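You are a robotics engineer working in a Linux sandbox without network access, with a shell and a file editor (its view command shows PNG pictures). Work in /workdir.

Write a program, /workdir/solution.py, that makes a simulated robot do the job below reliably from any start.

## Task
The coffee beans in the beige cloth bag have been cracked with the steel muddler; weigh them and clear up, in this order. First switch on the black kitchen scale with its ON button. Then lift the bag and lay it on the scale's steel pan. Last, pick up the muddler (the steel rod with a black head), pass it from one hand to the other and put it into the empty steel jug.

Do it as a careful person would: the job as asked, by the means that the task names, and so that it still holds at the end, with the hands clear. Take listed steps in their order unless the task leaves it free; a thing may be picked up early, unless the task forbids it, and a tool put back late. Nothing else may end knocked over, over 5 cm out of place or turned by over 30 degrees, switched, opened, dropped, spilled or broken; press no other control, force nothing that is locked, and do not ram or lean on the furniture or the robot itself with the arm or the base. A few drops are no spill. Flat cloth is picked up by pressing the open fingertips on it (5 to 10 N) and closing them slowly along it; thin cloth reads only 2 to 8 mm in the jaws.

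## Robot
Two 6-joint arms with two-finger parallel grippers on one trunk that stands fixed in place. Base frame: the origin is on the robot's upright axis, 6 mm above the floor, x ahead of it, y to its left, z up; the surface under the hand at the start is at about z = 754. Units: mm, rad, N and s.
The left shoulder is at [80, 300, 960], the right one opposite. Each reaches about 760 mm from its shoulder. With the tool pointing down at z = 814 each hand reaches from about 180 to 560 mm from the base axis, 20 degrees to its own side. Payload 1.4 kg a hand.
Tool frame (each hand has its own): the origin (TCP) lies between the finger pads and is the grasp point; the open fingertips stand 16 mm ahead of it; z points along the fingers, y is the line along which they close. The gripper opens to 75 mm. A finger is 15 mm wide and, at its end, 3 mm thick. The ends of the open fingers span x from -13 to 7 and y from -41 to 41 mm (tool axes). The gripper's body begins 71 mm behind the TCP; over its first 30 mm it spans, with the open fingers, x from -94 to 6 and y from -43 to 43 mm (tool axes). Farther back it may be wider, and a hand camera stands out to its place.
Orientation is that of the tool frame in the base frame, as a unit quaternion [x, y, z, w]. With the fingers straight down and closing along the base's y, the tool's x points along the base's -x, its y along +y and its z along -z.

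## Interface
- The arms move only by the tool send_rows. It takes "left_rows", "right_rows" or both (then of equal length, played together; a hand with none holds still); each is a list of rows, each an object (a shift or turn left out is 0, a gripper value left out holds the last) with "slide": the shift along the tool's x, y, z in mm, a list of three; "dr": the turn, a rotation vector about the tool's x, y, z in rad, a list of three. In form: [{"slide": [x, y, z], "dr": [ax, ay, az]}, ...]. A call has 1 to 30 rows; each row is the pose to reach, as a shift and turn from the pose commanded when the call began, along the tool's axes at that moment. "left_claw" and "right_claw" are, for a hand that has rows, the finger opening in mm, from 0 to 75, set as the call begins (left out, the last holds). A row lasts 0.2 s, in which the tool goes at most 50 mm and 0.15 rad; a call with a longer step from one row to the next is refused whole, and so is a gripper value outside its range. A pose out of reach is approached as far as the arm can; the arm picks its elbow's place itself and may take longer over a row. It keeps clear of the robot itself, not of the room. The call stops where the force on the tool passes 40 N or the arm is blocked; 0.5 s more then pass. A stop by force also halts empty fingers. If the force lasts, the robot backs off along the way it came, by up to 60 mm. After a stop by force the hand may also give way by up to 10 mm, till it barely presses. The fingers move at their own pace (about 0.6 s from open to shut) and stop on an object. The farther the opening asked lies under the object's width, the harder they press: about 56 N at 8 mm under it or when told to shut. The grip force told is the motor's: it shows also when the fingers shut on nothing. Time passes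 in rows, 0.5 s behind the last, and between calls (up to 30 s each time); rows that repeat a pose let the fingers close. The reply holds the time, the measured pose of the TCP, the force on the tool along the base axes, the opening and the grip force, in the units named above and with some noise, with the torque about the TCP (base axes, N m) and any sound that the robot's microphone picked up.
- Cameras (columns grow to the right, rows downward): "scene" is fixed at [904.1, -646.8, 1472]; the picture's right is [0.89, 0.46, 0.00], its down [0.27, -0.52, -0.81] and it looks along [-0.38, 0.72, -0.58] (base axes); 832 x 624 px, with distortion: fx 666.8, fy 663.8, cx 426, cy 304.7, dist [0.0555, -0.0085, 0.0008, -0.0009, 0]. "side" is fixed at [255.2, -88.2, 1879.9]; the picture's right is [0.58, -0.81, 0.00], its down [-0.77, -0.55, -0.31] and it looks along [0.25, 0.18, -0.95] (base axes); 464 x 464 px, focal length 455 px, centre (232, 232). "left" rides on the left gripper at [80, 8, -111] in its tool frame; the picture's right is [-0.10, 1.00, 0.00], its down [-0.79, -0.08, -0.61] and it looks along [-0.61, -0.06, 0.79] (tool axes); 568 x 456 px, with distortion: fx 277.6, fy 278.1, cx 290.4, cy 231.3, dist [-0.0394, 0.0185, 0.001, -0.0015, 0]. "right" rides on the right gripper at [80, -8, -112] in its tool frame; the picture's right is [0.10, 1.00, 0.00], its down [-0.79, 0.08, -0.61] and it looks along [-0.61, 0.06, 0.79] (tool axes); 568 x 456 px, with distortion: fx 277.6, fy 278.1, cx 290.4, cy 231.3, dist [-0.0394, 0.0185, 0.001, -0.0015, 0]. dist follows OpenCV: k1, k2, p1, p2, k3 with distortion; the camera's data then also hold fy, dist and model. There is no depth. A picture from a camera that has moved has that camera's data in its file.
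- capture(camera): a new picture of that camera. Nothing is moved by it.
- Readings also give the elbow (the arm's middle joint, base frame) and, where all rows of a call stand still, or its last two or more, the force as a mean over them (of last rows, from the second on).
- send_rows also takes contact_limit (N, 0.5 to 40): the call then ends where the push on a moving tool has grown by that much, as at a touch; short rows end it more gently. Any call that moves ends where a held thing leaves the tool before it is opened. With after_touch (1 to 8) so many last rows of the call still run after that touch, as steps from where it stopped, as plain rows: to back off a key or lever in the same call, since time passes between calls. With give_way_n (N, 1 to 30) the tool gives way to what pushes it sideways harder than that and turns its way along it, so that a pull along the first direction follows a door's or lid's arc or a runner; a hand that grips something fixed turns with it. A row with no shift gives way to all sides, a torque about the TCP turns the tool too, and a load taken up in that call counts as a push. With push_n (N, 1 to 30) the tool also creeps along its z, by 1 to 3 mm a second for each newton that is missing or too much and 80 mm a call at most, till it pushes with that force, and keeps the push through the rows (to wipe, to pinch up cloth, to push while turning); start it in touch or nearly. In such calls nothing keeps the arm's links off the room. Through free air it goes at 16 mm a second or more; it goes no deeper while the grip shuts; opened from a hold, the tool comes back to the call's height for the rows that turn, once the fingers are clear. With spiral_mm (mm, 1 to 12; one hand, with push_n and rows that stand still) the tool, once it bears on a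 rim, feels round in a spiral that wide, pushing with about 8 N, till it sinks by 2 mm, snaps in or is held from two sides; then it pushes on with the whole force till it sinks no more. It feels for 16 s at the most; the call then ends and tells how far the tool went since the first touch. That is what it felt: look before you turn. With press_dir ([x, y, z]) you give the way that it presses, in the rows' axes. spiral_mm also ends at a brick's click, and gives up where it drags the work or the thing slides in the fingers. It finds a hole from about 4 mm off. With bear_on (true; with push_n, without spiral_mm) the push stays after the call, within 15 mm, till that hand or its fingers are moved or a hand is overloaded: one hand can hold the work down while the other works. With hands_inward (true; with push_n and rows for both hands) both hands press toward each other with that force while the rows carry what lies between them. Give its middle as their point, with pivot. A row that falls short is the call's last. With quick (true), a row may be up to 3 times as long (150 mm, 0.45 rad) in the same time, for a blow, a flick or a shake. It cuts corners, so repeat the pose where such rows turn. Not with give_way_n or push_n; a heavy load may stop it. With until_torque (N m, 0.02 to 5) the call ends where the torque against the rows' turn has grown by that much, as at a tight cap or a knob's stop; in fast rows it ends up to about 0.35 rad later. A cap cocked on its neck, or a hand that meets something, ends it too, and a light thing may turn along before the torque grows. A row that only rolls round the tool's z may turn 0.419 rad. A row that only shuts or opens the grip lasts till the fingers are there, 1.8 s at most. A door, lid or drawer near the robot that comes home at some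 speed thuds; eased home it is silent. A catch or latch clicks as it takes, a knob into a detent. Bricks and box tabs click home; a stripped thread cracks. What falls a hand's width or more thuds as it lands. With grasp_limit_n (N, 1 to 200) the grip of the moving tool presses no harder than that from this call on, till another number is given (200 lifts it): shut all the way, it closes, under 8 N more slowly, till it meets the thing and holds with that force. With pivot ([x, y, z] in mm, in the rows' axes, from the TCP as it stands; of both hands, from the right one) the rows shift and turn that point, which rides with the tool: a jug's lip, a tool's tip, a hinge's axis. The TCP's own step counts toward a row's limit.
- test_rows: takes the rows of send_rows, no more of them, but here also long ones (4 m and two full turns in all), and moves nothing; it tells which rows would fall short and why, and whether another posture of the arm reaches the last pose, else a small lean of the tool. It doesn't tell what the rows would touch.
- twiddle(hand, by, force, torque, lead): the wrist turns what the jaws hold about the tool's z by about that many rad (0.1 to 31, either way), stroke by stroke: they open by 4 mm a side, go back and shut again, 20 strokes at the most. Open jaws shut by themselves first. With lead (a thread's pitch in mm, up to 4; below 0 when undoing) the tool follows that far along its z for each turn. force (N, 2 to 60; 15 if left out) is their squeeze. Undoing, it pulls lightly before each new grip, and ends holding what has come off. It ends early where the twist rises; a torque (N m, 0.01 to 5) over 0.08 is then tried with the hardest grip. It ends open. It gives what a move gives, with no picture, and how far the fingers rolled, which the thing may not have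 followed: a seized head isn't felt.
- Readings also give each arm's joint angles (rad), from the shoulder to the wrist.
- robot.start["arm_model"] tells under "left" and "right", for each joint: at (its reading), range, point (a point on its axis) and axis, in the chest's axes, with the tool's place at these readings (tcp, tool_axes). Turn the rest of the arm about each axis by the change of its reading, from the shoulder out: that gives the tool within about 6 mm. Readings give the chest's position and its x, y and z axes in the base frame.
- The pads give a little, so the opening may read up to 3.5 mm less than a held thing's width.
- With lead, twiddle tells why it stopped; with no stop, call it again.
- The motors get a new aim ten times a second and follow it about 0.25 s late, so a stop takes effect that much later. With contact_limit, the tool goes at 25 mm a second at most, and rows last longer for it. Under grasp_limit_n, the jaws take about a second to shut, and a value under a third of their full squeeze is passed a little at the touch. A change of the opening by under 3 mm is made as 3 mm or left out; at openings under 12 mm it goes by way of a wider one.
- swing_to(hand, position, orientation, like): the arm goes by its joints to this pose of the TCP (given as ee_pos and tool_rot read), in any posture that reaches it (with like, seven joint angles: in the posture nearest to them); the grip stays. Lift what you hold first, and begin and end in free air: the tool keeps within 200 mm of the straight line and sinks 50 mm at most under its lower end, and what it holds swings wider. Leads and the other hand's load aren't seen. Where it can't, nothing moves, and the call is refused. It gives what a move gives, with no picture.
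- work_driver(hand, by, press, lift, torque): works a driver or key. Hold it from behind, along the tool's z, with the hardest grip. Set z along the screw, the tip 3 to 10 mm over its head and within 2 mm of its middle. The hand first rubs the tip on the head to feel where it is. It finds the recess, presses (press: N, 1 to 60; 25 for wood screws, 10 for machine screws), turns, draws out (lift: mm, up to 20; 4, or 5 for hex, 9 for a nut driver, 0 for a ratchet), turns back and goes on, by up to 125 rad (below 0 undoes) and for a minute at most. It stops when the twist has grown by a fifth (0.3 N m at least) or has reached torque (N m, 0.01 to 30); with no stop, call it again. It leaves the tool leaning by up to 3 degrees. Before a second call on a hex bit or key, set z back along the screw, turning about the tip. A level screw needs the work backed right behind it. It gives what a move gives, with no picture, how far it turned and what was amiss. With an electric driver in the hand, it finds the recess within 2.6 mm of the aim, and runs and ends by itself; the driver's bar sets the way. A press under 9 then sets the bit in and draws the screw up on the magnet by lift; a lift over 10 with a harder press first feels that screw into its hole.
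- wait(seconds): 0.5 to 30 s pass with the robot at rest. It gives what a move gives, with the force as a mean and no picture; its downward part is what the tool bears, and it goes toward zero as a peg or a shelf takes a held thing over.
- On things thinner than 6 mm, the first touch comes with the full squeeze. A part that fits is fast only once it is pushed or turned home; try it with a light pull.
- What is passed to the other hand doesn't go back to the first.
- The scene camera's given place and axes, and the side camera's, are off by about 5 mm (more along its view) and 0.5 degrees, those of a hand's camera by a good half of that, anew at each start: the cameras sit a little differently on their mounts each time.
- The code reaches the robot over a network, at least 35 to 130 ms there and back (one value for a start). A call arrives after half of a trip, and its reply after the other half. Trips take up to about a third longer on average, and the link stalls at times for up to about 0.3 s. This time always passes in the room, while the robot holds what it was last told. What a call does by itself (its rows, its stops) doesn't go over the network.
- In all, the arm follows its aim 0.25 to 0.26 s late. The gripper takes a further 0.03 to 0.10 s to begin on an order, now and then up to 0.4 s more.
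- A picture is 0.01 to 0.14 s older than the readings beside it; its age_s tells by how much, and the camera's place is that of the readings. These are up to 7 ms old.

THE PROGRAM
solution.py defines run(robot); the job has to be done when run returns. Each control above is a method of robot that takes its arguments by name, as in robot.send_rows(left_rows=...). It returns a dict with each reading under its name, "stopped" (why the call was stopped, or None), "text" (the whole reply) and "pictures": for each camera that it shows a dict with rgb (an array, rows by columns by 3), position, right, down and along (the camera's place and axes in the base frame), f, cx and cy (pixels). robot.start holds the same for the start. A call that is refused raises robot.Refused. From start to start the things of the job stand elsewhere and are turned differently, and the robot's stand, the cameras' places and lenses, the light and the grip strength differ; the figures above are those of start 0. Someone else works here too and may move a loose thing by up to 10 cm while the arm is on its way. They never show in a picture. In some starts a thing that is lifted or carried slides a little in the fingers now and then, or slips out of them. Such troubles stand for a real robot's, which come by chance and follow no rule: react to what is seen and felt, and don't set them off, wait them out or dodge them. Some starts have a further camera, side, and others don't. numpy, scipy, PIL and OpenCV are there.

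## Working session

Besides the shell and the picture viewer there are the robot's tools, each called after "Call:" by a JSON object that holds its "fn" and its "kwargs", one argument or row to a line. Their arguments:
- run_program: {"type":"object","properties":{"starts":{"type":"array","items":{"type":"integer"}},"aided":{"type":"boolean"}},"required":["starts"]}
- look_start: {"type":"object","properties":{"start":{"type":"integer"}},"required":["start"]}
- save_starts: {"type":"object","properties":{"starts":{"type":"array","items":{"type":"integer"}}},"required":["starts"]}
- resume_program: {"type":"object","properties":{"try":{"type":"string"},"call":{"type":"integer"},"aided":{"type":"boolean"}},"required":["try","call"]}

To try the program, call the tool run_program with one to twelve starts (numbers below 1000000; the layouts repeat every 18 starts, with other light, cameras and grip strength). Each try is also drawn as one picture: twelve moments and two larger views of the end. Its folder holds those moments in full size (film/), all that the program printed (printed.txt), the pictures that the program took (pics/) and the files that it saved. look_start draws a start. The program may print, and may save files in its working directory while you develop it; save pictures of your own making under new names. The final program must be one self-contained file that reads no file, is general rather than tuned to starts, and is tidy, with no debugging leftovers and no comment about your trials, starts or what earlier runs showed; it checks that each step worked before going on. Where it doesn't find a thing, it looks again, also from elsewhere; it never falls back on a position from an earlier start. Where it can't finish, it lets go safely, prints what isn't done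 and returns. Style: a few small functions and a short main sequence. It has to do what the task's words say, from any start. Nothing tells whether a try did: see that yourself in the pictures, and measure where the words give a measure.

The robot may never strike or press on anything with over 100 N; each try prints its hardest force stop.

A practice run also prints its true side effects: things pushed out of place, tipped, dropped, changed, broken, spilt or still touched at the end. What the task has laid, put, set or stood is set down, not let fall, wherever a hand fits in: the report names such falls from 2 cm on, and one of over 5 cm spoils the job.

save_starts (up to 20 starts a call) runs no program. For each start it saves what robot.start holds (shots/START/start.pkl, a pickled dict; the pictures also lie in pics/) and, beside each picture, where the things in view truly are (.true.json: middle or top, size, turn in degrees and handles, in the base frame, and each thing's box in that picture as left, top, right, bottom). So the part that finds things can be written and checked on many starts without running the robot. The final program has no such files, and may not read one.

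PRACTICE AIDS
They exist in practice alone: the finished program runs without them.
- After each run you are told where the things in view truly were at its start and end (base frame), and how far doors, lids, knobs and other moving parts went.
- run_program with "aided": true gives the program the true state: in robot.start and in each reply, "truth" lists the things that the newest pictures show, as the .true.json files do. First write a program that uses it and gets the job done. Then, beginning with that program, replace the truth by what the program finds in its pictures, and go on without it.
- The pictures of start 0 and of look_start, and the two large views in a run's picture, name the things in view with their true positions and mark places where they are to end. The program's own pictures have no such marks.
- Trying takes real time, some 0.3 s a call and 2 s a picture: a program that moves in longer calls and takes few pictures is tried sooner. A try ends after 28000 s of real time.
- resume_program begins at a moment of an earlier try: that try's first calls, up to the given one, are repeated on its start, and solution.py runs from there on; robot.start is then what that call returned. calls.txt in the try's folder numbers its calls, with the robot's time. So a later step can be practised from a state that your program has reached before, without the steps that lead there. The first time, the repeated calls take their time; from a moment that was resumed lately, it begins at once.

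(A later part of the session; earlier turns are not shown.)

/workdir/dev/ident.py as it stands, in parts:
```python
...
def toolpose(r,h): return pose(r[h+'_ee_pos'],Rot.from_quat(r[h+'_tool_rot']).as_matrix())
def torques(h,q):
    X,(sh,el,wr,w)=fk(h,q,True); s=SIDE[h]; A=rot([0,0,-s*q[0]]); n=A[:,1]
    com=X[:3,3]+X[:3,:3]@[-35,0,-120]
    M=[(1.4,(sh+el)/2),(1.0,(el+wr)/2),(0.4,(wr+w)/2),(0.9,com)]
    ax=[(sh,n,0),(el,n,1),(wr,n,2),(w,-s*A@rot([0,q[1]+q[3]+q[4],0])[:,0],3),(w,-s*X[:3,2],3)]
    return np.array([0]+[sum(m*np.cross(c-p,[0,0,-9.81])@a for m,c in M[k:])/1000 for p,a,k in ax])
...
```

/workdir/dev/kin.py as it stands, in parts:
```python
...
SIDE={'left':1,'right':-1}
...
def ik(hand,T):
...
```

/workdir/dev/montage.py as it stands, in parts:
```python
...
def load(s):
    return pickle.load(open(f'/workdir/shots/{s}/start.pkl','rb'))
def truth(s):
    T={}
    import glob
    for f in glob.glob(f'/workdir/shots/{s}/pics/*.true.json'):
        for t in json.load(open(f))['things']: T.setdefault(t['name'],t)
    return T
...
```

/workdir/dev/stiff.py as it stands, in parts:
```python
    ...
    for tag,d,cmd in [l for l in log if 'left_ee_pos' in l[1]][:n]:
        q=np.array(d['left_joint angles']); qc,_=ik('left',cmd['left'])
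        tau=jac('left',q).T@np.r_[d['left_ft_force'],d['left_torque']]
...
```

```bash
cd /workdir/dev; cat kin.py geo.py lab.py mk.sh montage.py sheet.py
```

```text
import numpy as np
from scipy.spatial.transform import Rotation as Rot
SIDE={'left':1,'right':-1}
UPPER,FORE,BEND,WRIST,HAND,CRANK=264.0,252.3,0.2402,74.0,166.3,43.7
def pose(p,R):
    T=np.eye(4); T[:3,:3]=R; T[:3,3]=p; return T
def rot(v): return Rot.from_rotvec(v).as_matrix()
def fk(hand,q,full=False):
    s=SIDE[hand]; q0,q1,_,q3,q4,q5,q6=q
    A=rot([0,0,-s*q0]); base=np.array([60,300*s,960.])
    u=lambda a:A@np.array([np.sin(a),0,np.cos(a)])
    sh=base+A@[20,0,0]; el=sh+UPPER*u(q1); wr=el+FORE*u(q1+q3-BEND); w=wr+WRIST*u(q1+q3+q4)
    R=A@rot([0,q1+q3+q4,0])@rot([-s*(q5-np.pi/2),0,0])@rot([0,0,-s*q6])
    T=pose(w+R@[CRANK,0,HAND],R)
    return (T,np.array([sh,el,wr,w])) if full else T
LO=np.array([-2.58,-1.535,-1,0.035,-1.535,0.035,-2.059]);HI=np.array([3.019,2.059,1,3.054,1.535,3.106,2.059])
def ik(hand,T):
    s=SIDE[hand]; R=T[:3,:3]; w=T[:3,3]-R@[CRANK,0,HAND]-[60,300*s,960.]
    phi=np.arctan2(w[1],w[0]); A=rot([0,0,phi]); B=A.T@R; w=A.T@w-[20,0,0]
    pitch=np.arctan2(B[0,2],B[2,2])%(2*np.pi); C=rot([0,-pitch,0])@B
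    yaw=np.arctan2(-C[1,2],C[2,2]); D=rot([-yaw,0,0])@C; roll=np.arctan2(D[1,0],D[0,0])
    x,z=w[0]-WRIST*np.sin(pitch),w[2]-WRIST*np.cos(pitch); d=np.hypot(x,z)
    c=(d*d-UPPER**2-FORE**2)/(2*UPPER*FORE); e=np.arccos(np.clip(c,-1,1))
    q1=np.arctan2(x,z)-np.arctan2(FORE*np.sin(e),UPPER+FORE*np.cos(e))
    q=np.array([-s*phi,q1,0,e+BEND,pitch-q1-e-BEND,np.pi/2-s*yaw,-s*roll])
    return q,UPPER+FORE-d
def tool(az,dip,roll=0.):
    """fingers toward azimuth az, dip below the horizon"""
    return rot([0,0,az])@rot([0,np.pi/2+dip,0])@rot([0,0,roll])
if __name__=='__main__':
    from montage import *
    d=load(0)
    def fkm(m,q):
        T=pose(np.array(m['tcp']),np.array(m['tool_axes']).T)
        for i in range(6,-1,-1):
            R=rot(np.array(m['axis'][i])*(q[i]-m['at'][i])); p=np.array(m['point'][i]); T=pose(p-R@p,R)@T
        T[2,3]+=960; return T
    rng=np.random.default_rng(0)
    for h in SIDE:
        for k in range(4):
            q=np.array(d['arm_model'][h]['at'])+rng.uniform(-.5,.5,7); q[2]=0
            a=fk(h,q); b=fkm(d['arm_model'][h],q); print(np.abs(a-b)[:3,3].round(2),np.abs(a-b)[:3,:3].max().round(4),np.abs(ik(h,a)[0]-q).max())
import numpy as np, cv2
def project(cam, P):
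    P=np.asarray(P,float); d=P-np.asarray(cam['position'])
    z=d@np.asarray(cam['along']); x=d@np.asarray(cam['right'])/z; y=d@np.asarray(cam['down'])/z
    k1,k2,p1,p2,k3=cam.get('dist',np.zeros(5)); r2=x*x+y*y; s=1+r2*(k1+r2*(k2+r2*k3))
    u=x*s+2*p1*x*y+p2*(r2+2*x*x); v=y*s+p1*(r2+2*y*y)+2*p2*x*y
    return np.stack([cam['f']*u+cam['cx'],cam.get('fy',cam['f'])*v+cam['cy']],-1)
def ortho(cam, c, yaw, half, res, z):
    n=int(2*half/res); g=(np.arange(n)-n/2+.5)*res
    a,b=np.meshgrid(-g,-g,indexing='ij')  # up = +x, left = +y
    P=np.stack([c[0]+a*np.cos(yaw)-b*np.sin(yaw),c[1]+a*np.sin(yaw)+b*np.cos(yaw),np.full_like(a,z)],-1)
    uv=project(cam,P).astype(np.float32)
    return cv2.remap(cam['rgb'],uv[...,0],uv[...,1],cv2.INTER_CUBIC)
import sys,os,pickle,time
import numpy as np
from kin import *
np.set_printoptions(precision=2,suppress=True,linewidth=160)
class Lab:
    def __init__(s,robot):
        s.r=robot; s.last=robot.start; s.log=[]; s.cmd={h:s.meas(h) for h in SIDE}; s.keep('start',robot.start)
    def keep(s,tag,d): s.log.append((tag,d,{h:s.cmd[h].copy() for h in s.cmd}))
    def meas(s,h): return pose(s.last[h+'_ee_pos'],Rot.from_quat(s.last[h+'_tool_rot']).as_matrix())
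    def go(s,tag='',speed=30,turn=.1,hold=0,kw={},**T):
        n=1
        for h,t in T.items():
            D=np.linalg.inv(s.cmd[h])@t
            n=max(n,int(np.ceil(max(np.linalg.norm(D[:3,3])/speed,np.linalg.norm(Rot.from_matrix(D[:3,:3]).as_rotvec())/turn))))
        path={}
        for h,t in T.items():
            D=np.linalg.inv(s.cmd[h])@t; rv=Rot.from_matrix(D[:3,:3]).as_rotvec()
            path[h]=[s.cmd[h]@pose(D[:3,3]*min(1,k/n),rot(rv*min(1,k/n))) for k in range(1,n+1+hold)]
        for i in range(0,n+hold,30):
            a={}
            for h in T:
                Ds=[np.linalg.inv(s.cmd[h])@t for t in path[h][i:i+30]]
                a[h+'_rows']=[{'slide':D[:3,3].tolist(),'dr':Rot.from_matrix(D[:3,:3]).as_rotvec().tolist()} for D in Ds]
                s.cmd[h]=path[h][i:i+30][-1]
            s.last=s.r.send_rows(**a,**kw)
            if s.last['stopped']:
                for h in T: s.cmd[h]=s.meas(h)
                break
        s.keep(tag,s.last)
        for h in T:
            m=s.meas(h); print(tag,h,'t',s.last['clock'],'pos',m[:3,3],'err',m[:3,3]-T[h][:3,3],np.degrees(Rot.from_matrix(m[:3,:3]@T[h][:3,:3].T).as_rotvec()),'F',s.last[h+'_ft_force'],'gap',s.last[h+'_finger_gap'],s.last[h+'_grip_force'],s.last['stopped'],list(s.last.get('pictures',{})))
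        return s.last
    def claw(s,h,w,n=4,**kw):
        s.last=s.r.send_rows(**{h+'_rows':[{}]*n,h+'_claw':w},**kw); s.keep('claw',s.last)
        print('claw',h,w,'->',s.last[h+'_finger_gap'],s.last[h+'_grip_force'],s.last[h+'_ee_pos'],s.last[h+'_ft_force'],s.last['stopped']); return s.last
    def cap(s,c,tag=''):
        d=s.r.capture(camera=c); s.keep(tag or 'cap_'+c,d); return d
    def save(s): pickle.dump(s.log,open('log.pkl','wb'))
def T_of(d): return {t['name']:t for t in d['truth']} if isinstance(d['truth'],list) else {t['name']:t for t in d['truth']['things']}
HANDPTS=np.array([[0,40,16],[0,-40,16],[-94,50,-71],[-94,-50,-71],[6,50,-71],[6,-50,-71],[95,0,-111],[80,0,-95],[-110,0,-180],[0,0,-180.]])
def qgo(L,tag='',speed=35,turn=.12,kw={},**Q):
    Q0={h:ik(h,L.cmd[h])[0] for h in Q}; n=1
    for h in Q:
        Ts=[fk(h,Q0[h]+(Q[h]-Q0[h])*s) for s in np.linspace(0,1,21)]
        for a,b in zip(Ts,Ts[1:]):
            D=np.linalg.inv(a)@b; n=max(n,int(np.ceil(20*max(np.linalg.norm(D[:3,3])/speed,np.linalg.norm(Rot.from_matrix(D[:3,:3]).as_rotvec())/turn))))
    path={h:[fk(h,Q0[h]+(Q[h]-Q0[h])*k/n) for k in range(1,n+1)] for h in Q}
    for i in range(0,n,30):
        a={}
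        for h in Q:
            Ds=[np.linalg.inv(L.cmd[h])@t for t in path[h][i:i+30]]
            a[h+'_rows']=[{'slide':D[:3,3].tolist(),'dr':Rot.from_matrix(D[:3,:3]).as_rotvec().tolist()} for D in Ds]
            L.cmd[h]=path[h][i:i+30][-1]
        L.last=L.r.send_rows(**a,**kw)
        if L.last['stopped']:
            for h in Q: L.cmd[h]=L.meas(h)
            break
    L.keep(tag,L.last)
    if L.last['stopped']: print(tag,L.last['stopped'])
def park(h): return np.array([-.5,-.3,0,2.,1.2,np.pi/2,0])
#!/bin/bash
# usage: mk.sh exp.py  -> solution.py (experiment build)
cd /workdir/dev
( sed '/^if __name__/,$d' kin.py; grep -v '^from kin' lab.py; cat geo.py; cat "$@" ) > ../solution.py
import pickle, numpy as np, cv2, json, sys
def load(s):
    return pickle.load(open(f'/workdir/shots/{s}/start.pkl','rb'))
def truth(s):
    T={}
    import glob
    for f in glob.glob(f'/workdir/shots/{s}/pics/*.true.json'):
        for t in json.load(open(f))['things']: T.setdefault(t['name'],t)
    return T
if __name__=='__main__':
    for k in range(0,18,6):
        ims=[]
        for s in range(k,k+6):
            im=load(s)['pictures']['scene']['rgb'].copy()
            im=cv2.resize(im,(666,500),interpolation=cv2.INTER_AREA)
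            cv2.putText(im,str(s),(10,30),0,1,(255,0,0),2)
            ims.append(im)
        m=np.vstack([np.hstack(ims[:3]),np.hstack(ims[3:])])
        cv2.imwrite(f'/workdir/out/scene_{k}.png',m[...,::-1])
    for s in range(18):
        T=truth(s); d=load(s)
        print(s, 'cams',list(d['pictures']), 'scene',d['pictures']['scene']['position'], d['pictures']['scene']['along'], d['pictures']['scene']['f'], d['left_ee_pos'], d['right_ee_pos'])
        for n in ['kitchen scale','scale pan','power button','tare button','cloth bag','drawstring','steel muddler','steel milk jug']:
            t=T.get(n)
            if t: print('    ',n,{k:v for k,v in t.items() if k not in('name','box','moves','axis','now','shut_open')})
        print('    others',[ (n,T[n]['centre']) for n in T if n not in ['kitchen scale','scale pan','power button','tare button','cloth bag','drawstring','steel muddler','steel milk jug']])
"""sheet.py run cam[:crop around thing[:half]] ... -> out/z.png"""
import pickle,sys,numpy as np,cv2,glob
from geo import *
run=sorted(glob.glob('/workdir/runs/%s*'%sys.argv[1]))[-1]
log=pickle.load(open(run+'/log.pkl','rb'))
ims=[]
for spec in sys.argv[2:]:
  cam,*rest=spec.split(':')
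  for i,(tag,d,cmd) in enumerate(log[1:]):
    for n,p in d['pictures'].items():
        if n==cam:
            im=p['rgb']
            if rest:
                u,v=project(p,eval(rest[0])); hw=int(rest[1]) if len(rest)>1 else 120
                im=cv2.warpAffine(im,np.float32([[1,0,hw*1.25-u],[0,1,hw-v]]),(int(hw*2.5),2*hw))
            im=cv2.resize(im,(400,320),interpolation=cv2.INTER_AREA if im.shape[1]>400 else cv2.INTER_CUBIC).copy()
            cv2.putText(im,log[i][0]+'/'+tag,(5,20),0,.6,(255,0,0),2); ims.append(im)
W=4 if len(ims)>6 else 3
while len(ims)%W: ims.append(ims[0]*0)
cv2.imwrite('/workdir/out/z.png',np.vstack([np.hstack(ims[i:i+W]) for i in range(0,len(ims),W)])[...,::-1])
```

```bash
cd /workdir/dev; cat scalefit.py ident.py ident7.py
```

```text
import pickle,glob,numpy as np,cv2
from scipy.optimize import least_squares
from scipy.ndimage import map_coordinates
from kin import *; from geo import *
np.set_printoptions(precision=2,suppress=True,linewidth=170)
def rounded(cx,cy,a,b,r,z,n):
    """outline points and outward normals of a rounded rectangle"""
    P=[];N=[]
    for k,(sx,sy) in enumerate(((1,1),(-1,1),(-1,-1),(1,-1))):
        if r>0:
            for t in (np.arange(4)+.5)/4*np.pi/2+k*np.pi/2:
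                u=np.array([np.cos(t),np.sin(t),0]); P.append([cx+sx*(a-r),cy+sy*(b-r),z]+r*u); N.append(u)
        u=np.round([np.cos(k*np.pi/2),np.sin(k*np.pi/2),0]); v=np.array([-u[1],u[0],0])
        if a>r:
          for s in (np.arange(n)+.5)/n*2-1:
            P.append([cx,cy,z]+u*[a,b,0]+s*v*[a-r,b-r,0]); N.append(u)
    return np.array(P),np.array(N)
G0=np.array([74.,73,27,-108,11,24,-6,-108,48,9,-5])
def model(g):
    parts=[rounded(0,0,g[0],g[1],g[2],0,8),rounded(g[3],0,g[4],g[5],0,g[6],5),rounded(g[7],g[8],g[9],g[9],g[9],g[10],0),rounded(g[7],-g[8],g[9],g[9],g[9],g[10],0)]
    return [np.vstack(x) for x in zip(*parts)]
def xf(T,P): return P@T[:3,:3].T+T[:3,3]
def delta(x): return pose(x[:3],rot(x[3:]))
def edges(cam,gray,T,P,N,reach):
    uv=project(cam,xf(T,P)); t=project(cam,xf(T,P+np.cross(N,[0,0,1])))-uv; o=project(cam,xf(T,P+N))-uv
    n=np.c_[t[:,1],-t[:,0]]; n/=np.linalg.norm(n,axis=1)[:,None]; n*=np.sign((n*o).sum(1))[:,None]
    s=np.arange(-reach,reach+.01,.25)
    X=uv[:,None]+s[None,:,None]*n[:,None]
    f=lambda X: map_coordinates(gray,[X[...,1],X[...,0]],order=1,cval=np.nan)
    g=f(X-.7*n[:,None])-f(X+.7*n[:,None]); g=np.nan_to_num(g)
    k=g.argmax(1); ok=(g.max(1)>12)&(k>0)&(k<len(s)-1)
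    return X[np.arange(len(k)),k],n,ok
def fit(cam,T,g=G0,reaches=(25,12,6,3,2)):
    P,N=model(g); gray=cv2.GaussianBlur(cam['rgb'].astype(np.float32).mean(2),(0,0),.7)
    for reach in reaches:
        obs,n,ok=edges(cam,gray,T,P,N,reach)
        r=least_squares(lambda x:np.r_[((project(cam,xf(T@delta(x),P))-obs)*n).sum(1)[ok],x[3:]*reach*3,x[:3]*reach*.003],np.zeros(6),loss='cauchy',f_scale=reach/6,x_scale=[1,1,1,.01,.01,.01])
        T=T@delta(r.x)
    res=((project(cam,xf(T,P))-obs)*n).sum(1); ok&=np.abs(res)<1
    return T,obs,n,ok,res
def campose(p): return pose(p['position'],np.c_[p['right'],p['down'],p['along']])
def views(run):
    log=pickle.load(open(run+'/log.pkl','rb')); T={t['name']:t for t in log[0][1]['truth']}
    d=np.array(T['cloth bag']['centre'])-T['steel muddler']['centre']
    a=np.arctan2(d[1],d[0])-np.arctan2(254+240,394-125)
    S=pose(T['scale pan']['top'],rot([0,0,a])); last=log[0][1]; out=[]
    for tag,d,cmd in log[1:]:
        if 'clock' in d: last=d
        for h in SIDE:
            if h in d['pictures']: out.append((h,d['pictures'][h],last))
    return S,out
def coarse(cam,S):
    # best image shift by a turn of the camera
    P,N=model(G0); gray=cv2.GaussianBlur(cam['rgb'].astype(np.float32).mean(2),(0,0),2)
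    a=project(cam,xf(S,P-3*N)); b=project(cam,xf(S,P+3*N)); best=(-1e9,)
    sh=np.mgrid[-50:51:2,-50:51:2].reshape(2,-1).T
    f=lambda X: map_coordinates(gray,[X[...,1],X[...,0]],order=1,mode='nearest')
    sc=np.clip(f(a+sh[:,None])-f(b+sh[:,None]),-40,40).sum(1); s=sh[sc.argmax()]
    C=campose(cam); z=(S[:3,3]-C[:3,3])@C[:3,2]-40
    return pose(C[:3,:2]@s*z/cam['f'],np.eye(3))@S
if __name__=='__main__':
    data=[]
    for run in sorted(glob.glob('/workdir/runs/006*')):
        S,V=views(run)
        for h,p,r in V:
            T,obs,n,ok,res=fit(p,coarse(p,S),reaches=(10,6,3,2)); data.append([p,T,obs,n,ok])
        print(run,[int(d[4].sum()) for d in data[-len(V):]])
    good=[d for d in data if d[4].sum()>60]; g=G0.copy(); free=[0,1,2,3,4,5,6,7,9,10]
    from scipy.sparse import lil_matrix
    for it in range(2):
        def R(x):
            gg=g.copy(); gg[free]=x[:10]; P,_=model(gg)
            return np.concatenate([((project(p,xf(T@delta(x[10+6*i:16+6*i]),P))-obs)*n).sum(1)[ok] for i,(p,T,obs,n,ok) in enumerate(good)])
        sp=lil_matrix((sum(d[4].sum() for d in good),10+6*len(good))); k=0
        for i,d in enumerate(good): sp[k:k+d[4].sum(),:10]=1; sp[k:k+d[4].sum(),10+6*i:16+6*i]=1; k+=d[4].sum()
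        r=least_squares(R,np.r_[g[free],np.zeros(6*len(good))],jac_sparsity=sp,loss='soft_l1',f_scale=.3,x_scale='jac',max_nfev=30); g[free]=r.x[:10]; print(g,np.std(r.fun))
        for d in good: d[1],d[2],d[3],d[4],_=fit(d[0],d[1],g,(3,2))
    ims=[]
    for p,T,obs,n,ok in sorted(good,key=lambda d:-d[4].sum())[:3]:
        C=np.linalg.inv(T)@campose(p); c=dict(p,position=C[:3,3],right=C[:3,0],down=C[:3,1],along=C[:3,2])
        im=ortho(c,[-30,0],0,120,.4,-5)
        ims.append(im)
    cv2.imwrite('../out/z.png',np.hstack(ims)[...,::-1])
from scalefit import *
import sys
G=np.array([74.9,72.8,26.5,-108.2,10.6,23.6,-6,-108.2,48,8.6,-4.8]); J6=[0,1,3,4,5,6]
def toolpose(r,h): return pose(r[h+'_ee_pos'],Rot.from_quat(r[h+'_tool_rot']).as_matrix())
def torques(h,q):
    X,(sh,el,wr,w)=fk(h,q,True); s=SIDE[h]; A=rot([0,0,-s*q[0]]); n=A[:,1]
    com=X[:3,3]+X[:3,:3]@[-35,0,-120]
    M=[(1.4,(sh+el)/2),(1.0,(el+wr)/2),(0.4,(wr+w)/2),(0.9,com)]
    ax=[(sh,n,0),(el,n,1),(wr,n,2),(w,-s*A@rot([0,q[1]+q[3]+q[4],0])[:,0],3),(w,-s*X[:3,2],3)]
    return np.array([0]+[sum(m*np.cross(c-p,[0,0,-9.81])@a for m,c in M[k:])/1000 for p,a,k in ax])
def collect(pat):
    D=[]
    for run in sorted(glob.glob('/workdir/runs/'+pat)):
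        S,V=views(run)
        for h,p,r in V:
            T,obs,n,ok,res=fit(p,coarse(p,S),G,(10,6,3,2))
            if ok.sum()<65: continue
            X=toolpose(r,h); Xt=S@np.linalg.inv(T)@X; q=ik(h,X)[0]
            D.append(dict(run=run[-11:],h=h,q=q,dq=(ik(h,Xt)[0]-q)[J6],tau=torques(h,q),X=X,Xt=Xt,p={k:v for k,v in p.items() if k!='rgb'},S=S,obs=obs,n=n,ok=ok))
    return D
if __name__=='__main__':
    D=collect(sys.argv[1]); pickle.dump(D,open('../out/D.pkl','wb'))
    import itertools
    for k,g in itertools.groupby(D,lambda d:(d['run'],d['h'])):
        g=list(g); dq=np.array([d['dq'] for d in g])*1000; tau=np.array([d['tau'] for d in g])
        print(k,len(g),'dq mean',dq.mean(0).round(),'sd',dq.std(0).round(),'dpos',np.mean([d['Xt'][:3,3]-d['X'][:3,3] for d in g],0),np.std([d['Xt'][:3,3]-d['X'][:3,3] for d in g],0))
        print('     slope',np.array([np.polyfit(tau[:,i],dq[:,i],1)[0] for i in range(1,6)]),'corr',np.array([np.corrcoef(tau[:,i],dq[:,i])[0,1] for i in range(1,6)]),'tau',tau.mean(0))
    g=[d for d in D if d['run'].endswith('t4') and d['h']=='left']
    for d in g: print(d['q'][J6],(d['dq']*1000).round(),d['tau'][1:])
from ident5 import *
QH=np.array([0,.466,0,1.628,1.044,1.575,0])
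def feats(h,q):
    X=fk(h,q); J=jac(h,q); tau=torques(h,q); R=X[:3,:3]; B=np.r_[-skew(X[:3,3]-[60,300*SIDE[h],920]),I]; n=rot([0,0,-SIDE[h]*q[0]])[:,1]
    M={'s2':J[:,1]*tau[1],'s3':J[:,2]*tau[2],'s4':J[:,3]*tau[3],'s5':J[:,4]*tau[4],'c2':J[:,1],'c3':J[:,2],'c4':J[:,3],'bp':B[:,1],'bt':B@n*tau[1],'bc':B@n,'b4':J[:,3]*np.tanh(tau[3]/.1),'b5':J[:,4]*np.tanh(tau[4]/.1),'bx':B[:,0]*SIDE[h],
       'btx':B[:,0]*n[0]*tau[1],'bty':B[:,1]*n[1]*tau[1],'g2':J[:,1]*q[1],'g3':J[:,2]*q[3],'g4':J[:,3]*q[4]}
    return {'off':J,'baser':B},M,R
for d in D:
    a,M,R=feats(d['h'],d['q']); a0,M0,_=feats(d['h'],QH); k=np.array([1,1,1,0,0,0.])
    d['R']={n:a[n]-a0[n]*k[:,None] for n in a}; d['R'].update(home=np.r_[I,Z],toolt=np.r_[R,Z],toolr=np.r_[Z,R],gain=d['F']['gain']/.02,sag=(a['off']*d['tau']-a0['off']*torques(d['h'],QH)*k[:,None])); d['M']={n:M[n]-M0[n]*k for n in M}
sig={'off':np.array([.004,.006,.006,.045,.025,.04]),'baser':np.array([.005,.005,.003]),'home':np.ones(3)*2,'toolt':np.ones(3)*1.7,'toolr':np.ones(3)*.003,'gain':np.ones(6)*.002,'sag':np.array([1e-4,3e-4,3e-4,3e-3,3e-3,1e-4])}
def nll(sig,ms,ret=False):
    t=0; A=[];b=[]
    for g in groups:
        F=np.vstack([np.hstack([d['R'][n]*s for n,s in sig.items()]) for d in g]); L=np.linalg.cholesky(F@F.T+block_diag(*[d['C'] for d in g]))
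        A.append(np.linalg.solve(L,np.vstack([np.array([d['M'][n] for n in ms]).T for d in g]))); b.append(np.linalg.solve(L,np.concatenate([d['y'] for d in g]))); t+=np.log(np.diag(L)).sum()
    A=np.vstack(A);b=np.concatenate(b); m=np.linalg.lstsq(A,b,rcond=None)[0]; r=b-A@m
    if ret: return dict(zip(ms,zip((m*1000).round(2).tolist(),(1000*np.sqrt(np.diag(np.linalg.inv(A.T@A)))).round(2).tolist()))),r.std()
    return t+r@r/2
ms=[]
for step in range(8):
    res={n:nll(sig,ms+[n]) for n in D[0]['M'] if n not in ms}; o=sorted(res,key=res.get); ms.append(o[0]); print([(n,round(res[n])) for n in o[:4]])
for k in(3,5,8): print(nll(sig,ms[:k],True))
ms=ms[:6]
for sweep in range(2):
    for n in sig:
        for i in ([slice(None)] if n[:4]=='tool' else range(len(sig[n]))):
            base=sig[n].copy(); best=None
            for f in (.3,.7,1,1.5,3):
                sig[n]=base.copy(); sig[n][i]*=f; v=nll(sig,ms)
                if best is None or v<best[0]: best=(v,sig[n])
            sig[n]=best[1]
print(best[0],{n:(v*(1 if v.max()>.3 else 1000)).round(1).tolist() for n,v in sig.items()},nll(sig,ms,True))
```

View /workdir/start0/pics/000_scene.png

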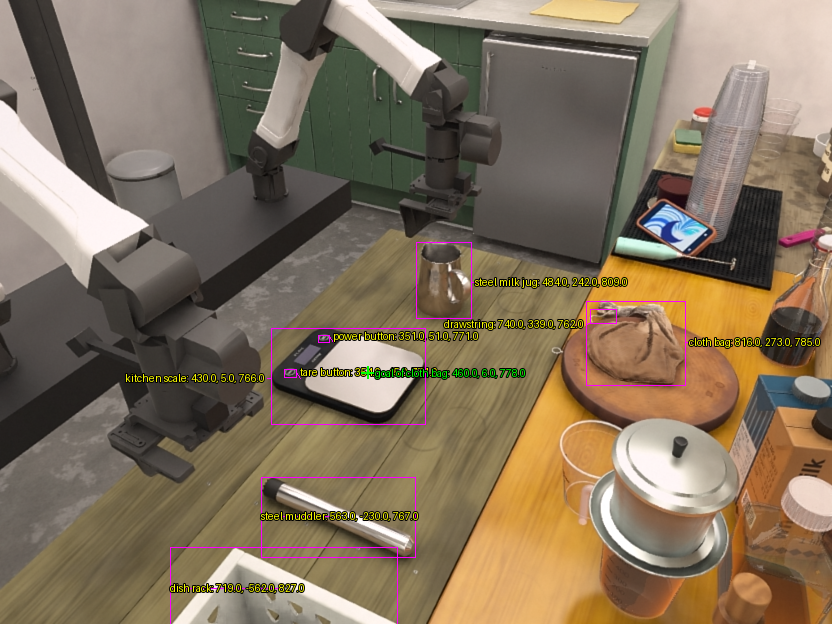

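```bash
cd /workdir/dev; cat ident5.py e5.py; cat ../shots/0/pics/*scene*.true.json | head -c 3500; ls ../out
```

```text
from ident import *
import itertools
D=pickle.load(open('../out/D.pkl','rb')); P,_=model(G)
def jac(h,q):
    T=fk(h,q); J=[]
    for i in J6:
        d=np.array(q,float); d[i]+=1e-6; J.append(err(T,fk(h,d))/1e-6)
    return np.array(J).T
def err(A,B): return np.r_[B[:3,3]-A[:3,3],Rot.from_matrix(B[:3,:3]@A[:3,:3].T).as_rotvec()]
def skew(v): return np.array([[0,-v[2],v[1]],[v[2],0,-v[0]],[-v[1],v[0],0]])
Z=np.zeros((3,3)); I=np.eye(3)
for d in D:
    h,q,X=d['h'],d['q'],d['X']; J=jac(h,q); q6=q[J6]; R=X[:3,:3]; tau=d['tau']
    def f(x):
        Y=pose(d['Xt'][:3,3]+x[:3],rot(x[3:])@d['Xt'][:3,:3])
        return ((project(d['p'],xf(X@np.linalg.inv(Y)@d['S'],P))-d['obs'])*d['n']).sum(1)[d['ok']]
    K=np.array([(f(e)-f(-e))/2/e.max() for e in np.diag([.1,.1,.1,.001,.001,.001])]).T; d['C']=np.linalg.inv(K.T@K)*.6**2+np.diag([.5,.5,.5,.002,.002,.002])**2
    d['y']=err(X,d['Xt']); qm=np.array([0,.466,1.628,1.044,1.575,0])
    d['F']={'off':J*.03,'gain':J*(q6-qm)*.02,'sag':J*tau*[0,.003,.003,.02,.02,.02],'back':J*np.tanh(tau/.05)*.005,'toolt':np.r_[R,Z]*3,'toolr':np.r_[Z,R]*.005,'baset':np.r_[I,Z]*10,
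      'baser':np.r_[-skew(X[:3,3]-[60,300*SIDE[h],920]),I]*.01,'tcpr':np.r_[Z,I]*.02,'armr':np.r_[Z,rot([0,0,-SIDE[h]*q[0]])]*.02,'sin':np.c_[J*np.sin(q6),J*np.cos(q6)]*.01,'sin2':np.c_[J*np.sin(2*q6),J*np.cos(2*q6)]*.005}
    _,pts=fk(h,q,True); L=np.diff(pts,axis=0); L/=np.linalg.norm(L,axis=1)[:,None]; d['F']['len']=np.r_[L.T,Z]*2; d['J']=J
groups=[list(g) for k,g in itertools.groupby(D,lambda d:(d['run'],d['h']))]
from scipy.linalg import block_diag
def nll(scales,mean=None,ret=False):
    t=0; A=[];b=[]
    for g in groups:
        F=np.vstack([np.hstack([d['F'][n]*s for n,s in scales.items()]) for d in g]); C=F@F.T+block_diag(*[d['C'] for d in g]); L=np.linalg.cholesky(C)
        M=np.vstack([np.c_[d['J'][:,1:]*d['tau'][1:],d['J'][:,1:4],np.eye(6)[:,[0,2]]] for d in g])
        A.append(np.linalg.solve(L,M)); b.append(np.linalg.solve(L,np.concatenate([d['y'] for d in g]))); t+=np.log(np.diag(L)).sum()
    A=np.vstack(A);b=np.concatenate(b); m=np.linalg.lstsq(A,b,rcond=None)[0]; r=b-A@m
    if ret: return m,np.sqrt(np.diag(np.linalg.inv(A.T@A))),r.std()
    return t+r@r/2
if __name__=='__main__':
    sc={n:np.ones(D[0]['F'][n].shape[1]) for n in D[0]['F']}
    for sweep in range(3):
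        for n in sc:
            idx=[slice(None)] if sweep==0 or n not in('off','gain','sin','sag','baset','sin2') else [slice(i,None,6 if n!='baset' else 3) for i in range(6 if n!='baset' else 3)]
            for i in idx:
                base=sc[n].copy(); best=None
                for f in (.1,.5,1,2):
                    sc[n]=base.copy(); sc[n][i]*=f; v=nll(sc)
                    if best is None or v<best[0]: best=(v,sc[n])
                sc[n]=best[1]
        print(sweep,best[0])
    for n in sc: print(n,sc[n][:6])
    m,s,r=nll(sc,ret=True); print(m*[1000,1000,1000,1000,1000,1000,1000,1000,1,1],s*[1000,1000,1000,1000,1000,1000,1000,1000,1,1],r); pickle.dump((sc,m),open('../out/hyper.pkl','wb'))
def run(robot):
    L=Lab(robot); T=T_of(robot.start); a=np.radians(T['scale pan']['yaw']+90)
    table=T['kitchen scale']['foot_top_z'][0]; S=pose(T['scale pan']['top'],rot([0,0,a]))
    key=np.array([[-108,58,-5,1],[-108,-58,-5,1],[-60,70,0,1],[-60,-70,0,1],[0,0,0,1]])@S.T
    rng=np.random.default_rng(int(S[0,3]))
    up={h:ik(h,pose([380,300*SIDE[h],980],tool(0,1.45)))[0] for h in SIDE}
    qgo(L,'up',**up); qgo(L,'park',left=park('left'),right=park('right')); L.cap('scene'); L.cap('side')
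    for h in SIDE:
        p=robot.start['pictures'][h]; M=np.linalg.inv(pose(robot.start[h+'_ee_pos'],Rot.from_quat(robot.start[h+'_tool_rot']).as_matrix()))@pose(p['position'],np.c_[p['right'],p['down'],p['along']])
        def free(q):
            X=fk(h,q); P=HANDPTS@X[:3,:3].T+X[:3,3]
            low=P[:,2]<table+150; Q=(P-S[:3,3])@S[:3,:3]
            if P[:,2].min()<table+75 or (low&((np.linalg.norm((P-T['steel milk jug']['centre'])[:,:2],axis=1)<190)|(Q[:,0]>230)|(Q[:,1]<-330))).any(): return False
            return P[:,0].min()>160 and ((P[:,0]>400)|(SIDE[h]*P[:,1]>-200)).all()
        cur=park(h); k=k0=0
        for it in range(400000):
            q=rng.uniform([-1.5,-.5,0,.45,-1.3,.4,-1.9],[1.5,1.5,0,2.7,1.45,2.7,1.9]); X=fk(h,q); C=X@M
            if X[2,2]>-.3 or (k%2 and X[2,2]<-.75 and it-k0<15000): continue
            d=np.linalg.norm(C[:3,3]-S[:3,3])
            if d>430: continue
            c=dict(p,position=C[:3,3],right=C[:3,0],down=C[:3,1],along=C[:3,2])
            if ((key[:,:3]-C[:3,3])@C[:3,2]).min()<50: continue
            uv=project(c,key[:,:3])
            if uv[:,0].min()<10 or uv[:,0].max()>558 or uv[:,1].min()<10 or uv[:2,1].max()>200 or uv[:,1].max()>270: continue
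            if not all(free(cur+(q-cur)*s) for s in np.linspace(0.1,1,10)): continue
            qgo(L,'v%d'%k,**{h:q}); L.cap(h); cur=q; k+=1; k0=it
            if k==22: break
        qgo(L,'park',**{h:park(h)})
    L.save()
{"time_s": 0.0, "things": [{"name": "power button", "centre": [351.0, 51.0, 771.0], "handles": [[351.0, 51.0, 773.0]], "moves": "slides", "axis": [0.0, 0.0, -1.0], "now": -0.0, "shut_open": [0.0, 1.0], "box": [318, 335, 329, 342]}, {"name": "cloth bag", "centre": [816.0, 273.0, 785.0], "corners": [[876.0, 186.0, 785.0], [832.0, 382.0, 768.0], [730.0, 374.0, 768.0], [772.0, 182.0, 785.0]], "top_z": 805.0, "box": [586, 301, 685, 385]}, {"name": "scale pan", "top": [460.0, 6.0, 778.0], "size": [130.0, 130.0], "yaw": -88.0}, {"name": "steel muddler", "centre": [563.0, -230.0, 767.0], "size": [26.0, 25.0, 210.0], "yaw": -88.0, "tilt": 90, "foot_top_z": [752.0, 782.0], "box": [261, 477, 415, 557]}, {"name": "steel milk jug", "centre": [484.0, 242.0, 809.0], "size": [125.0, 86.0, 110.0], "yaw": -28.0, "tilt": 0, "foot_top_z": [754.0, 864.0], "handles": [[538.0, 213.0, 824.0]], "box": [416, 242, 471, 318]}, {"name": "tare button", "centre": [354.0, -45.0, 771.0], "handles": [[354.0, -45.0, 773.0]], "moves": "slides", "axis": [0.0, 0.0, -1.0], "now": -0.0, "shut_open": [0.0, 1.0], "box": [284, 369, 296, 377]}, {"name": "kitchen scale", "centre": [430.0, 5.0, 766.0], "size": [155.0, 212.0, 24.0], "yaw": -88.0, "tilt": 0, "foot_top_z": [754.0, 778.0], "box": [271, 328, 425, 424]}, {"name": "grey plastic tub", "centre": [676.0, -499.0, 815.0], "size": [156.0, 152.0, 106.0], "yaw": -88.0, "tilt": 0, "foot_top_z": [762.0, 868.0]}, {"name": "drawstring", "centre": [740.0, 339.0, 762.0], "corners": [[761.0, 359.0, 772.0], [761.0, 359.0, 772.0], [725.0, 333.0, 756.0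], [737.0, 314.0, 756.0]], "top_z": 775.0, "box": [590, 309, 616, 323]}, {"name": "dish rack", "centre": [719.0, -562.0, 827.0], "size": [374.0, 309.0, 137.0], "yaw": -88.0, "tilt": 0, "foot_top_z": [758.0, 895.0], "box": [170, 547, 397, 627]}, {"name": "long steel spoon", "centre": [781.0, -482.0, 822.0], "size": [190.0, 23.0, 7.0], "yaw": -88.0, "tilt": 40, "foot_top_z": [758.0, 886.0]}, {"name": "steel drain tray", "centre": [721.0, -576.0, 762.0], "size": [410.0, 352.0, 16.0], "yaw": -88.0, "tilt": 0, "foot_top_z": [754.0, 770.0]}]}D.pkl
hyper.pkl
layouts.txt
scene_0.png
scene_12.png
scene_6.png
side.png
z.png
z1.png
z2.png
```

```bash
cd /workdir/dev; cat > lay.py <<'E'
from montage import *
for s in range(18):
    T=truth(s); d=load(s); g=lambda n,k='centre':np.round(T[n][k]).astype(int).tolist() if n in T else None
    a=T['scale pan']['yaw']+90
    print(s,'yaw',a,'pan',g('scale pan','top'),'on',g('power button'),'bag',g('cloth bag'),'mud',g('steel muddler'),'jug',g('steel milk jug'),'hdl',T['steel milk jug']['yaw'],'cam',np.round(d['pictures']['scene']['position']).astype(int).tolist())
E
python3 lay.py; python3 - <<'E'
import sys; sys.path.insert(0,'/workdir/dev')
from montage import *
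ims=[]
for s in (0,2,8,13):
    d=load(s); ims.append(np.hstack([cv2.resize(d['pictures'][h]['rgb'],(426,342)) for h in ('left','right')]+[cv2.resize(d['pictures']['side']['rgb'],(342,342))]))
cv2.imwrite('/workdir/out/z.png',np.vstack(ims)[...,::-1])
E
```

```text
0 yaw 2.0 pan [460, 6, 778] on [351, 51, 771] bag [816, 273, 785] mud [563, -230, 767] jug [484, 242, 809] hdl -28.0 cam [904, -647, 1472]
1 yaw 2.0 pan [383, -217, 775] on [274, -172, 767] bag [740, 47, 781] mud [484, -454, 763] jug [360, 173, 806] hdl -161.0 cam [953, -170, 1698]
2 yaw -48.0 pan [263, -291, 777] on [227, -178, 770] bag [695, -394, 784] mud [147, -521, 766] jug [474, -133, 808] hdl 8.0 cam [300, 395, 1743]
3 yaw 3.0 pan [391, -10, 785] on [281, 32, 777] bag [741, 264, 791] mud [499, -245, 773] jug [393, 161, 816] hdl 139.0 cam [849, -662, 1436]
4 yaw -6.0 pan [423, -36, 786] on [320, 23, 779] bag [812, 178, 793] mud [491, -285, 775] jug [363, 161, 817] hdl -87.0 cam [962, 97, 1722]
5 yaw -5.0 pan [409, -44, 780] on [306, 13, 772] bag [795, 176, 786] mud [482, -292, 768] jug [421, 146, 811] hdl 65.0 cam [1128, -246, 1489]
6 yaw -52.0 pan [308, -263, 789] on [279, -149, 782] bag [734, -390, 796] mud [180, -487, 778] jug [426, -89, 820] hdl 98.0 cam [309, 551, 1592]
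7 yaw -4.0 pan [440, -26, 778] on [335, 29, 771] bag [820, 204, 785] mud [518, -272, 767] jug [372, 179, 809] hdl -20.0 cam [942, 178, 1727]
8 yaw 41.0 pan [301, 368, 789] on [188, 334, 782] bag [408, 799, 795] mud [530, 250, 777] jug [78, 577, 820] hdl -143.0 cam [522, 1059, 1675]
9 yaw -48.0 pan [309, -286, 781] on [273, -173, 773] bag [742, -386, 787] mud [194, -517, 769] jug [431, -194, 812] hdl -55.0 cam [12, -812, 1677]
10 yaw -2.0 pan [407, 62, 784] on [301, 114, 777] bag [780, 304, 791] mud [494, -181, 773] jug [486, 213, 815] hdl 6.0 cam [907, 401, 1703]
11 yaw -39.0 pan [327, -253, 778] on [274, -147, 771] bag [770, -285, 785] mud [249, -499, 767] jug [554, 35, 809] hdl 12.0 cam [585, 538, 1554]
12 yaw -2.0 pan [422, 69, 774] on [316, 120, 767] bag [794, 312, 781] mud [510, -174, 763] jug [453, 311, 805] hdl 29.0 cam [955, 234, 1730]
13 yaw 6.0 pan [456, 76, 794] on [343, 112, 786] bag [790, 368, 800] mud [576, -153, 782] jug [457, 418, 825] hdl -48.0 cam [1097, 17, 1642]
14 yaw 7.0 pan [450, 72, 784] on [337, 106, 777] bag [782, 367, 791] mud [573, -155, 773] jug [385, 270, 815] hdl -119.0 cam [603, -519, 1748]
15 yaw -42.0 pan [388, -230, 782] on [340, -122, 775] bag [829, -285, 789] mud [297, -471, 771] jug [541, 16, 813] hdl -172.0 cam [666, 519, 1570]
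16 yaw -46.0 pan [314, -310, 790] on [274, -199, 783] bag [750, -396, 797] mud [207, -545, 779] jug [606, -56, 821] hdl -169.0 cam [1070, 567, 1819]
17 yaw 7.0 pan [485, 42, 791] on [372, 77, 784] bag [815, 339, 798] mud [608, -184, 780] jug [515, 240, 822] hdl -74.0 cam [927, 380, 1747]
```

View /workdir/out/z.png

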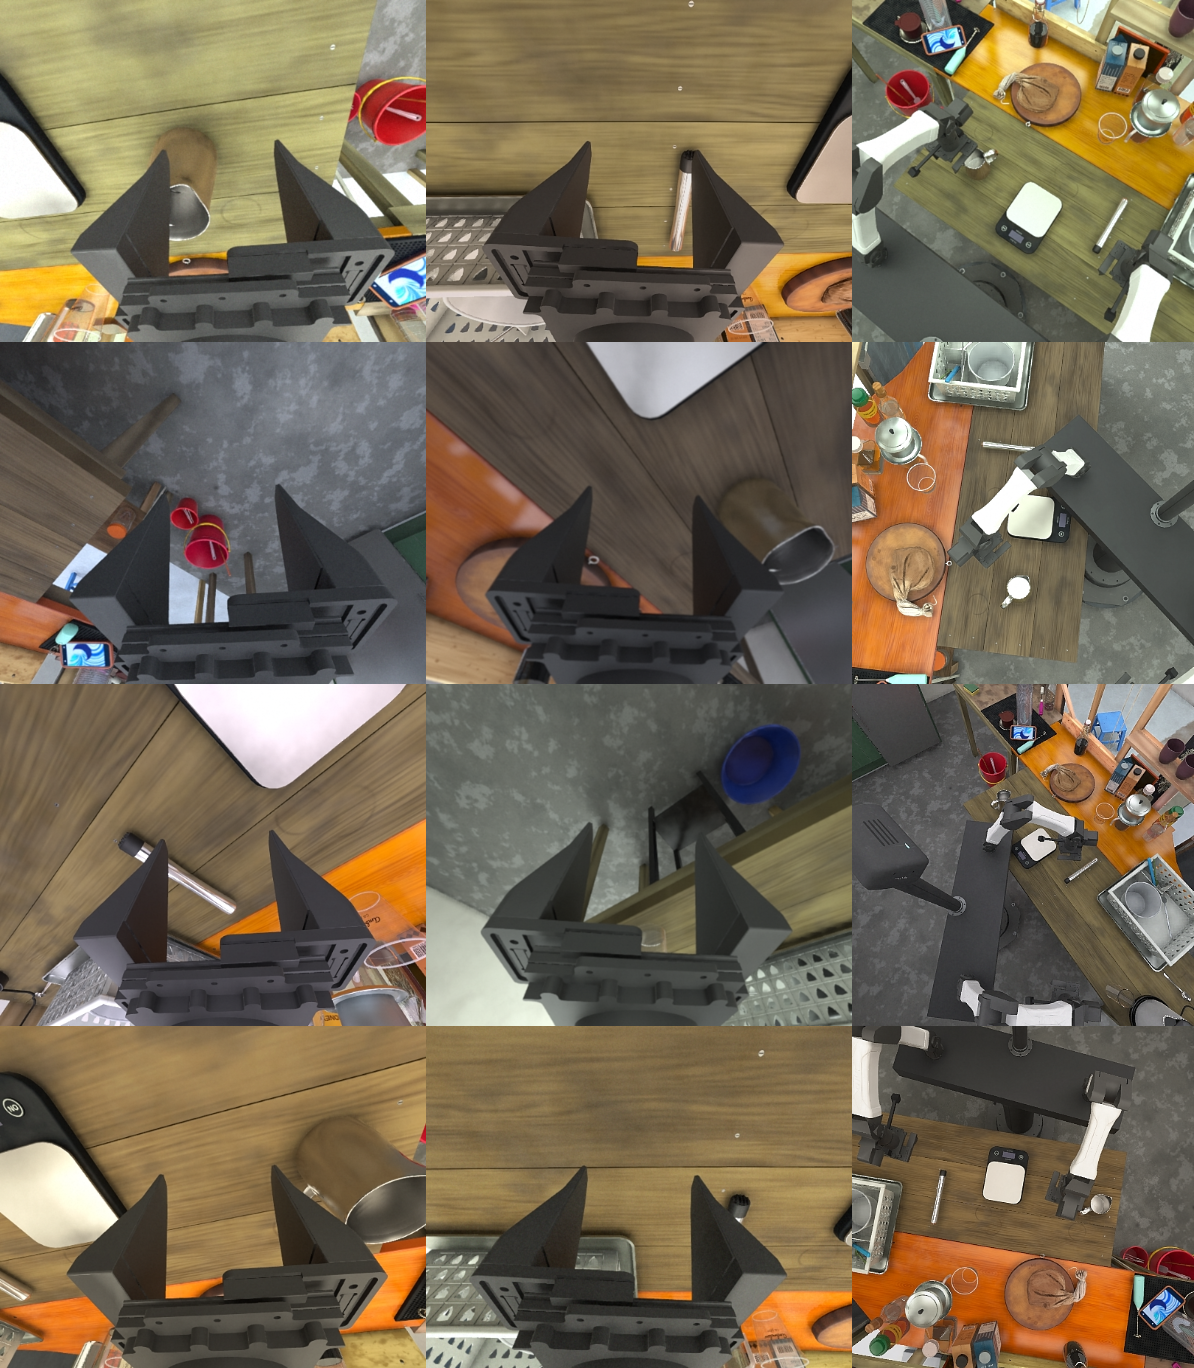

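```bash
cd /workdir/dev; cat > fric.py <<'E'
from ident import *
rows=[]
for run in sorted(glob.glob('/workdir/runs/00[67]*')):
    log=pickle.load(open(run+'/log.pkl','rb'))
    for h in SIDE:
        prev=None;R=[]
        for tag,d,cmd in log:
            if 'clock' not in d: continue
            qc=ik(h,cmd[h])[0]; qm=np.array(d[h+'_joint angles']); qi=ik(h,toolpose(d,h))[0]
            if prev is not None and np.abs(qc-prev).max()>.01 and tag[0]=='v':
                R.append(np.r_[(qi-qc)[J6],(qc-prev)[J6],torques(h,qc),(qm-qi)[J6]])
            prev=qc
        if len(R)<8: continue
        R=np.array(R); out=[]
        for j in range(6):
            m=np.abs(R[:,6+j])>.08
            A=np.c_[np.ones(len(R)),np.sign(R[:,6+j])][m]; x=np.linalg.lstsq(A,R[m,j],rcond=None)[0]
            out.append('%5.1f %5.1f (%3.1f)'%(x[0]*1e3,x[1]*1e3,np.std(R[m,j]-A@x)*1e3))
        print(run[-11:],h[0],' | '.join(out),np.abs(R[:,18:]).max().round(4)); rows.append(R)
R=np.vstack(rows)
import matplotlib; matplotlib.use('Agg'); import matplotlib.pyplot as plt
f,a=plt.subplots(2,6,figsize=(18,7))
for j in range(6): a[0,j].plot(R[:,6+j],R[:,j]*1e3,'.'); a[1,j].scatter(R[:,12+j],R[:,j]*1e3,c=np.sign(R[:,6+j]),s=8)
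plt.savefig('../out/z.png',dpi=80)
E
python3 fric.py
```

```text
006_start15 l   0.1  -2.7 (1.4) |  -1.4 -12.0 (4.5) |   4.1  -7.5 (8.8) |  -0.6  -4.2 (6.7) |   1.1  -7.0 (2.2) |   0.5  -6.1 (1.7) 0.0138
006_start15 r  -0.1  -1.6 (1.9) |  -0.7  -8.1 (4.1) |   0.6  -8.8 (3.3) |   2.4  -6.7 (3.4) |  -1.1  -8.6 (2.1) |  -2.3  -7.1 (2.5) 0.0026
/006_start4 l   2.1  -1.8 (3.0) |   2.7 -11.5 (4.8) |  -2.8  -3.0 (6.5) |   3.3  -4.5 (3.4) |   2.8  -7.9 (3.3) |   0.7  -5.5 (4.6) 0.0048
/006_start4 r   1.2  -1.6 (3.0) |  -0.1  -7.5 (3.3) |   2.8  -6.0 (5.6) |   1.6  -6.8 (2.5) |   3.0  -8.1 (2.1) |   0.9  -3.6 (4.2) 0.0054
/006_start8 l  -1.0  -3.6 (1.8) |  -4.5  -7.1 (3.0) |   5.4  -8.4 (2.5) |  -3.4  -3.4 (1.1) |  -0.5  -6.1 (2.8) |   1.0  -6.5 (3.9) 0.0026
007_start13 l  -0.8  -2.5 (3.0) |  -1.9  -6.0 (6.5) |   2.0  -6.5 (7.7) |  -1.6  -8.8 (5.7) |  -1.3  -8.3 (1.9) |  -0.3  -6.7 (4.1) 0.0067
007_start13 r  -0.9  -4.0 (2.4) |   0.8  -9.5 (5.1) |  -1.5  -6.2 (6.7) |   3.1  -7.1 (6.4) |  -1.1  -6.7 (2.8) |  -1.7  -4.4 (4.6) 0.0067
007_start16 l  -0.0  -2.9 (2.7) |   3.9 -12.4 (8.5) |  -2.2  -3.8 (14.2) |   1.3  -4.2 (9.8) |   3.4  -7.3 (2.8) |  -0.0  -6.4 (2.8) 0.0072
007_start16 r   5.3  -4.5 (4.4) |  -1.5  -9.9 (5.5) |   0.3  -4.7 (5.2) |  -0.5  -3.4 (4.9) |   2.9  -6.8 (2.2) |   3.5  -4.7 (4.1) 0.0032
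007_start20 l  -0.5  -3.1 (1.5) |   1.2  -9.6 (5.9) |  -2.9  -8.0 (11.7) |   3.5  -7.0 (9.6) |   0.3  -7.7 (2.9) |   1.0  -4.8 (4.0) 0.007
007_start20 r  -0.3  -4.0 (1.7) |   1.2  -6.9 (3.1) |   0.1  -5.8 (2.3) |  -0.1  -4.8 (3.2) |   1.6  -8.3 (1.8) |  -1.0  -5.1 (3.3) 0.0033
007_start26 l   0.7  -3.2 (1.9) |  -0.6  -7.3 (3.2) |   1.1  -6.7 (2.3) |  -0.5  -3.6 (3.1) |  -0.6  -6.6 (2.4) |  -2.1  -5.5 (3.0) 0.0032
007_start26 r   0.6  -2.3 (1.3) |  -2.3 -11.3 (3.9) |   4.6  -6.4 (8.0) |  -3.8  -6.2 (5.8) |   1.7  -7.6 (3.3) |   1.9  -4.7 (4.4) 0.011Traceback (most recent call last):
  File "/workdir/dev/fric.py", line 21, in <module>
    import matplotlib; matplotlib.use('Agg'); import matplotlib.pyplot as plt
    ^^^^^^^^^^^^^^^^^
ModuleNotFoundError: No module named 'matplotlib'
```

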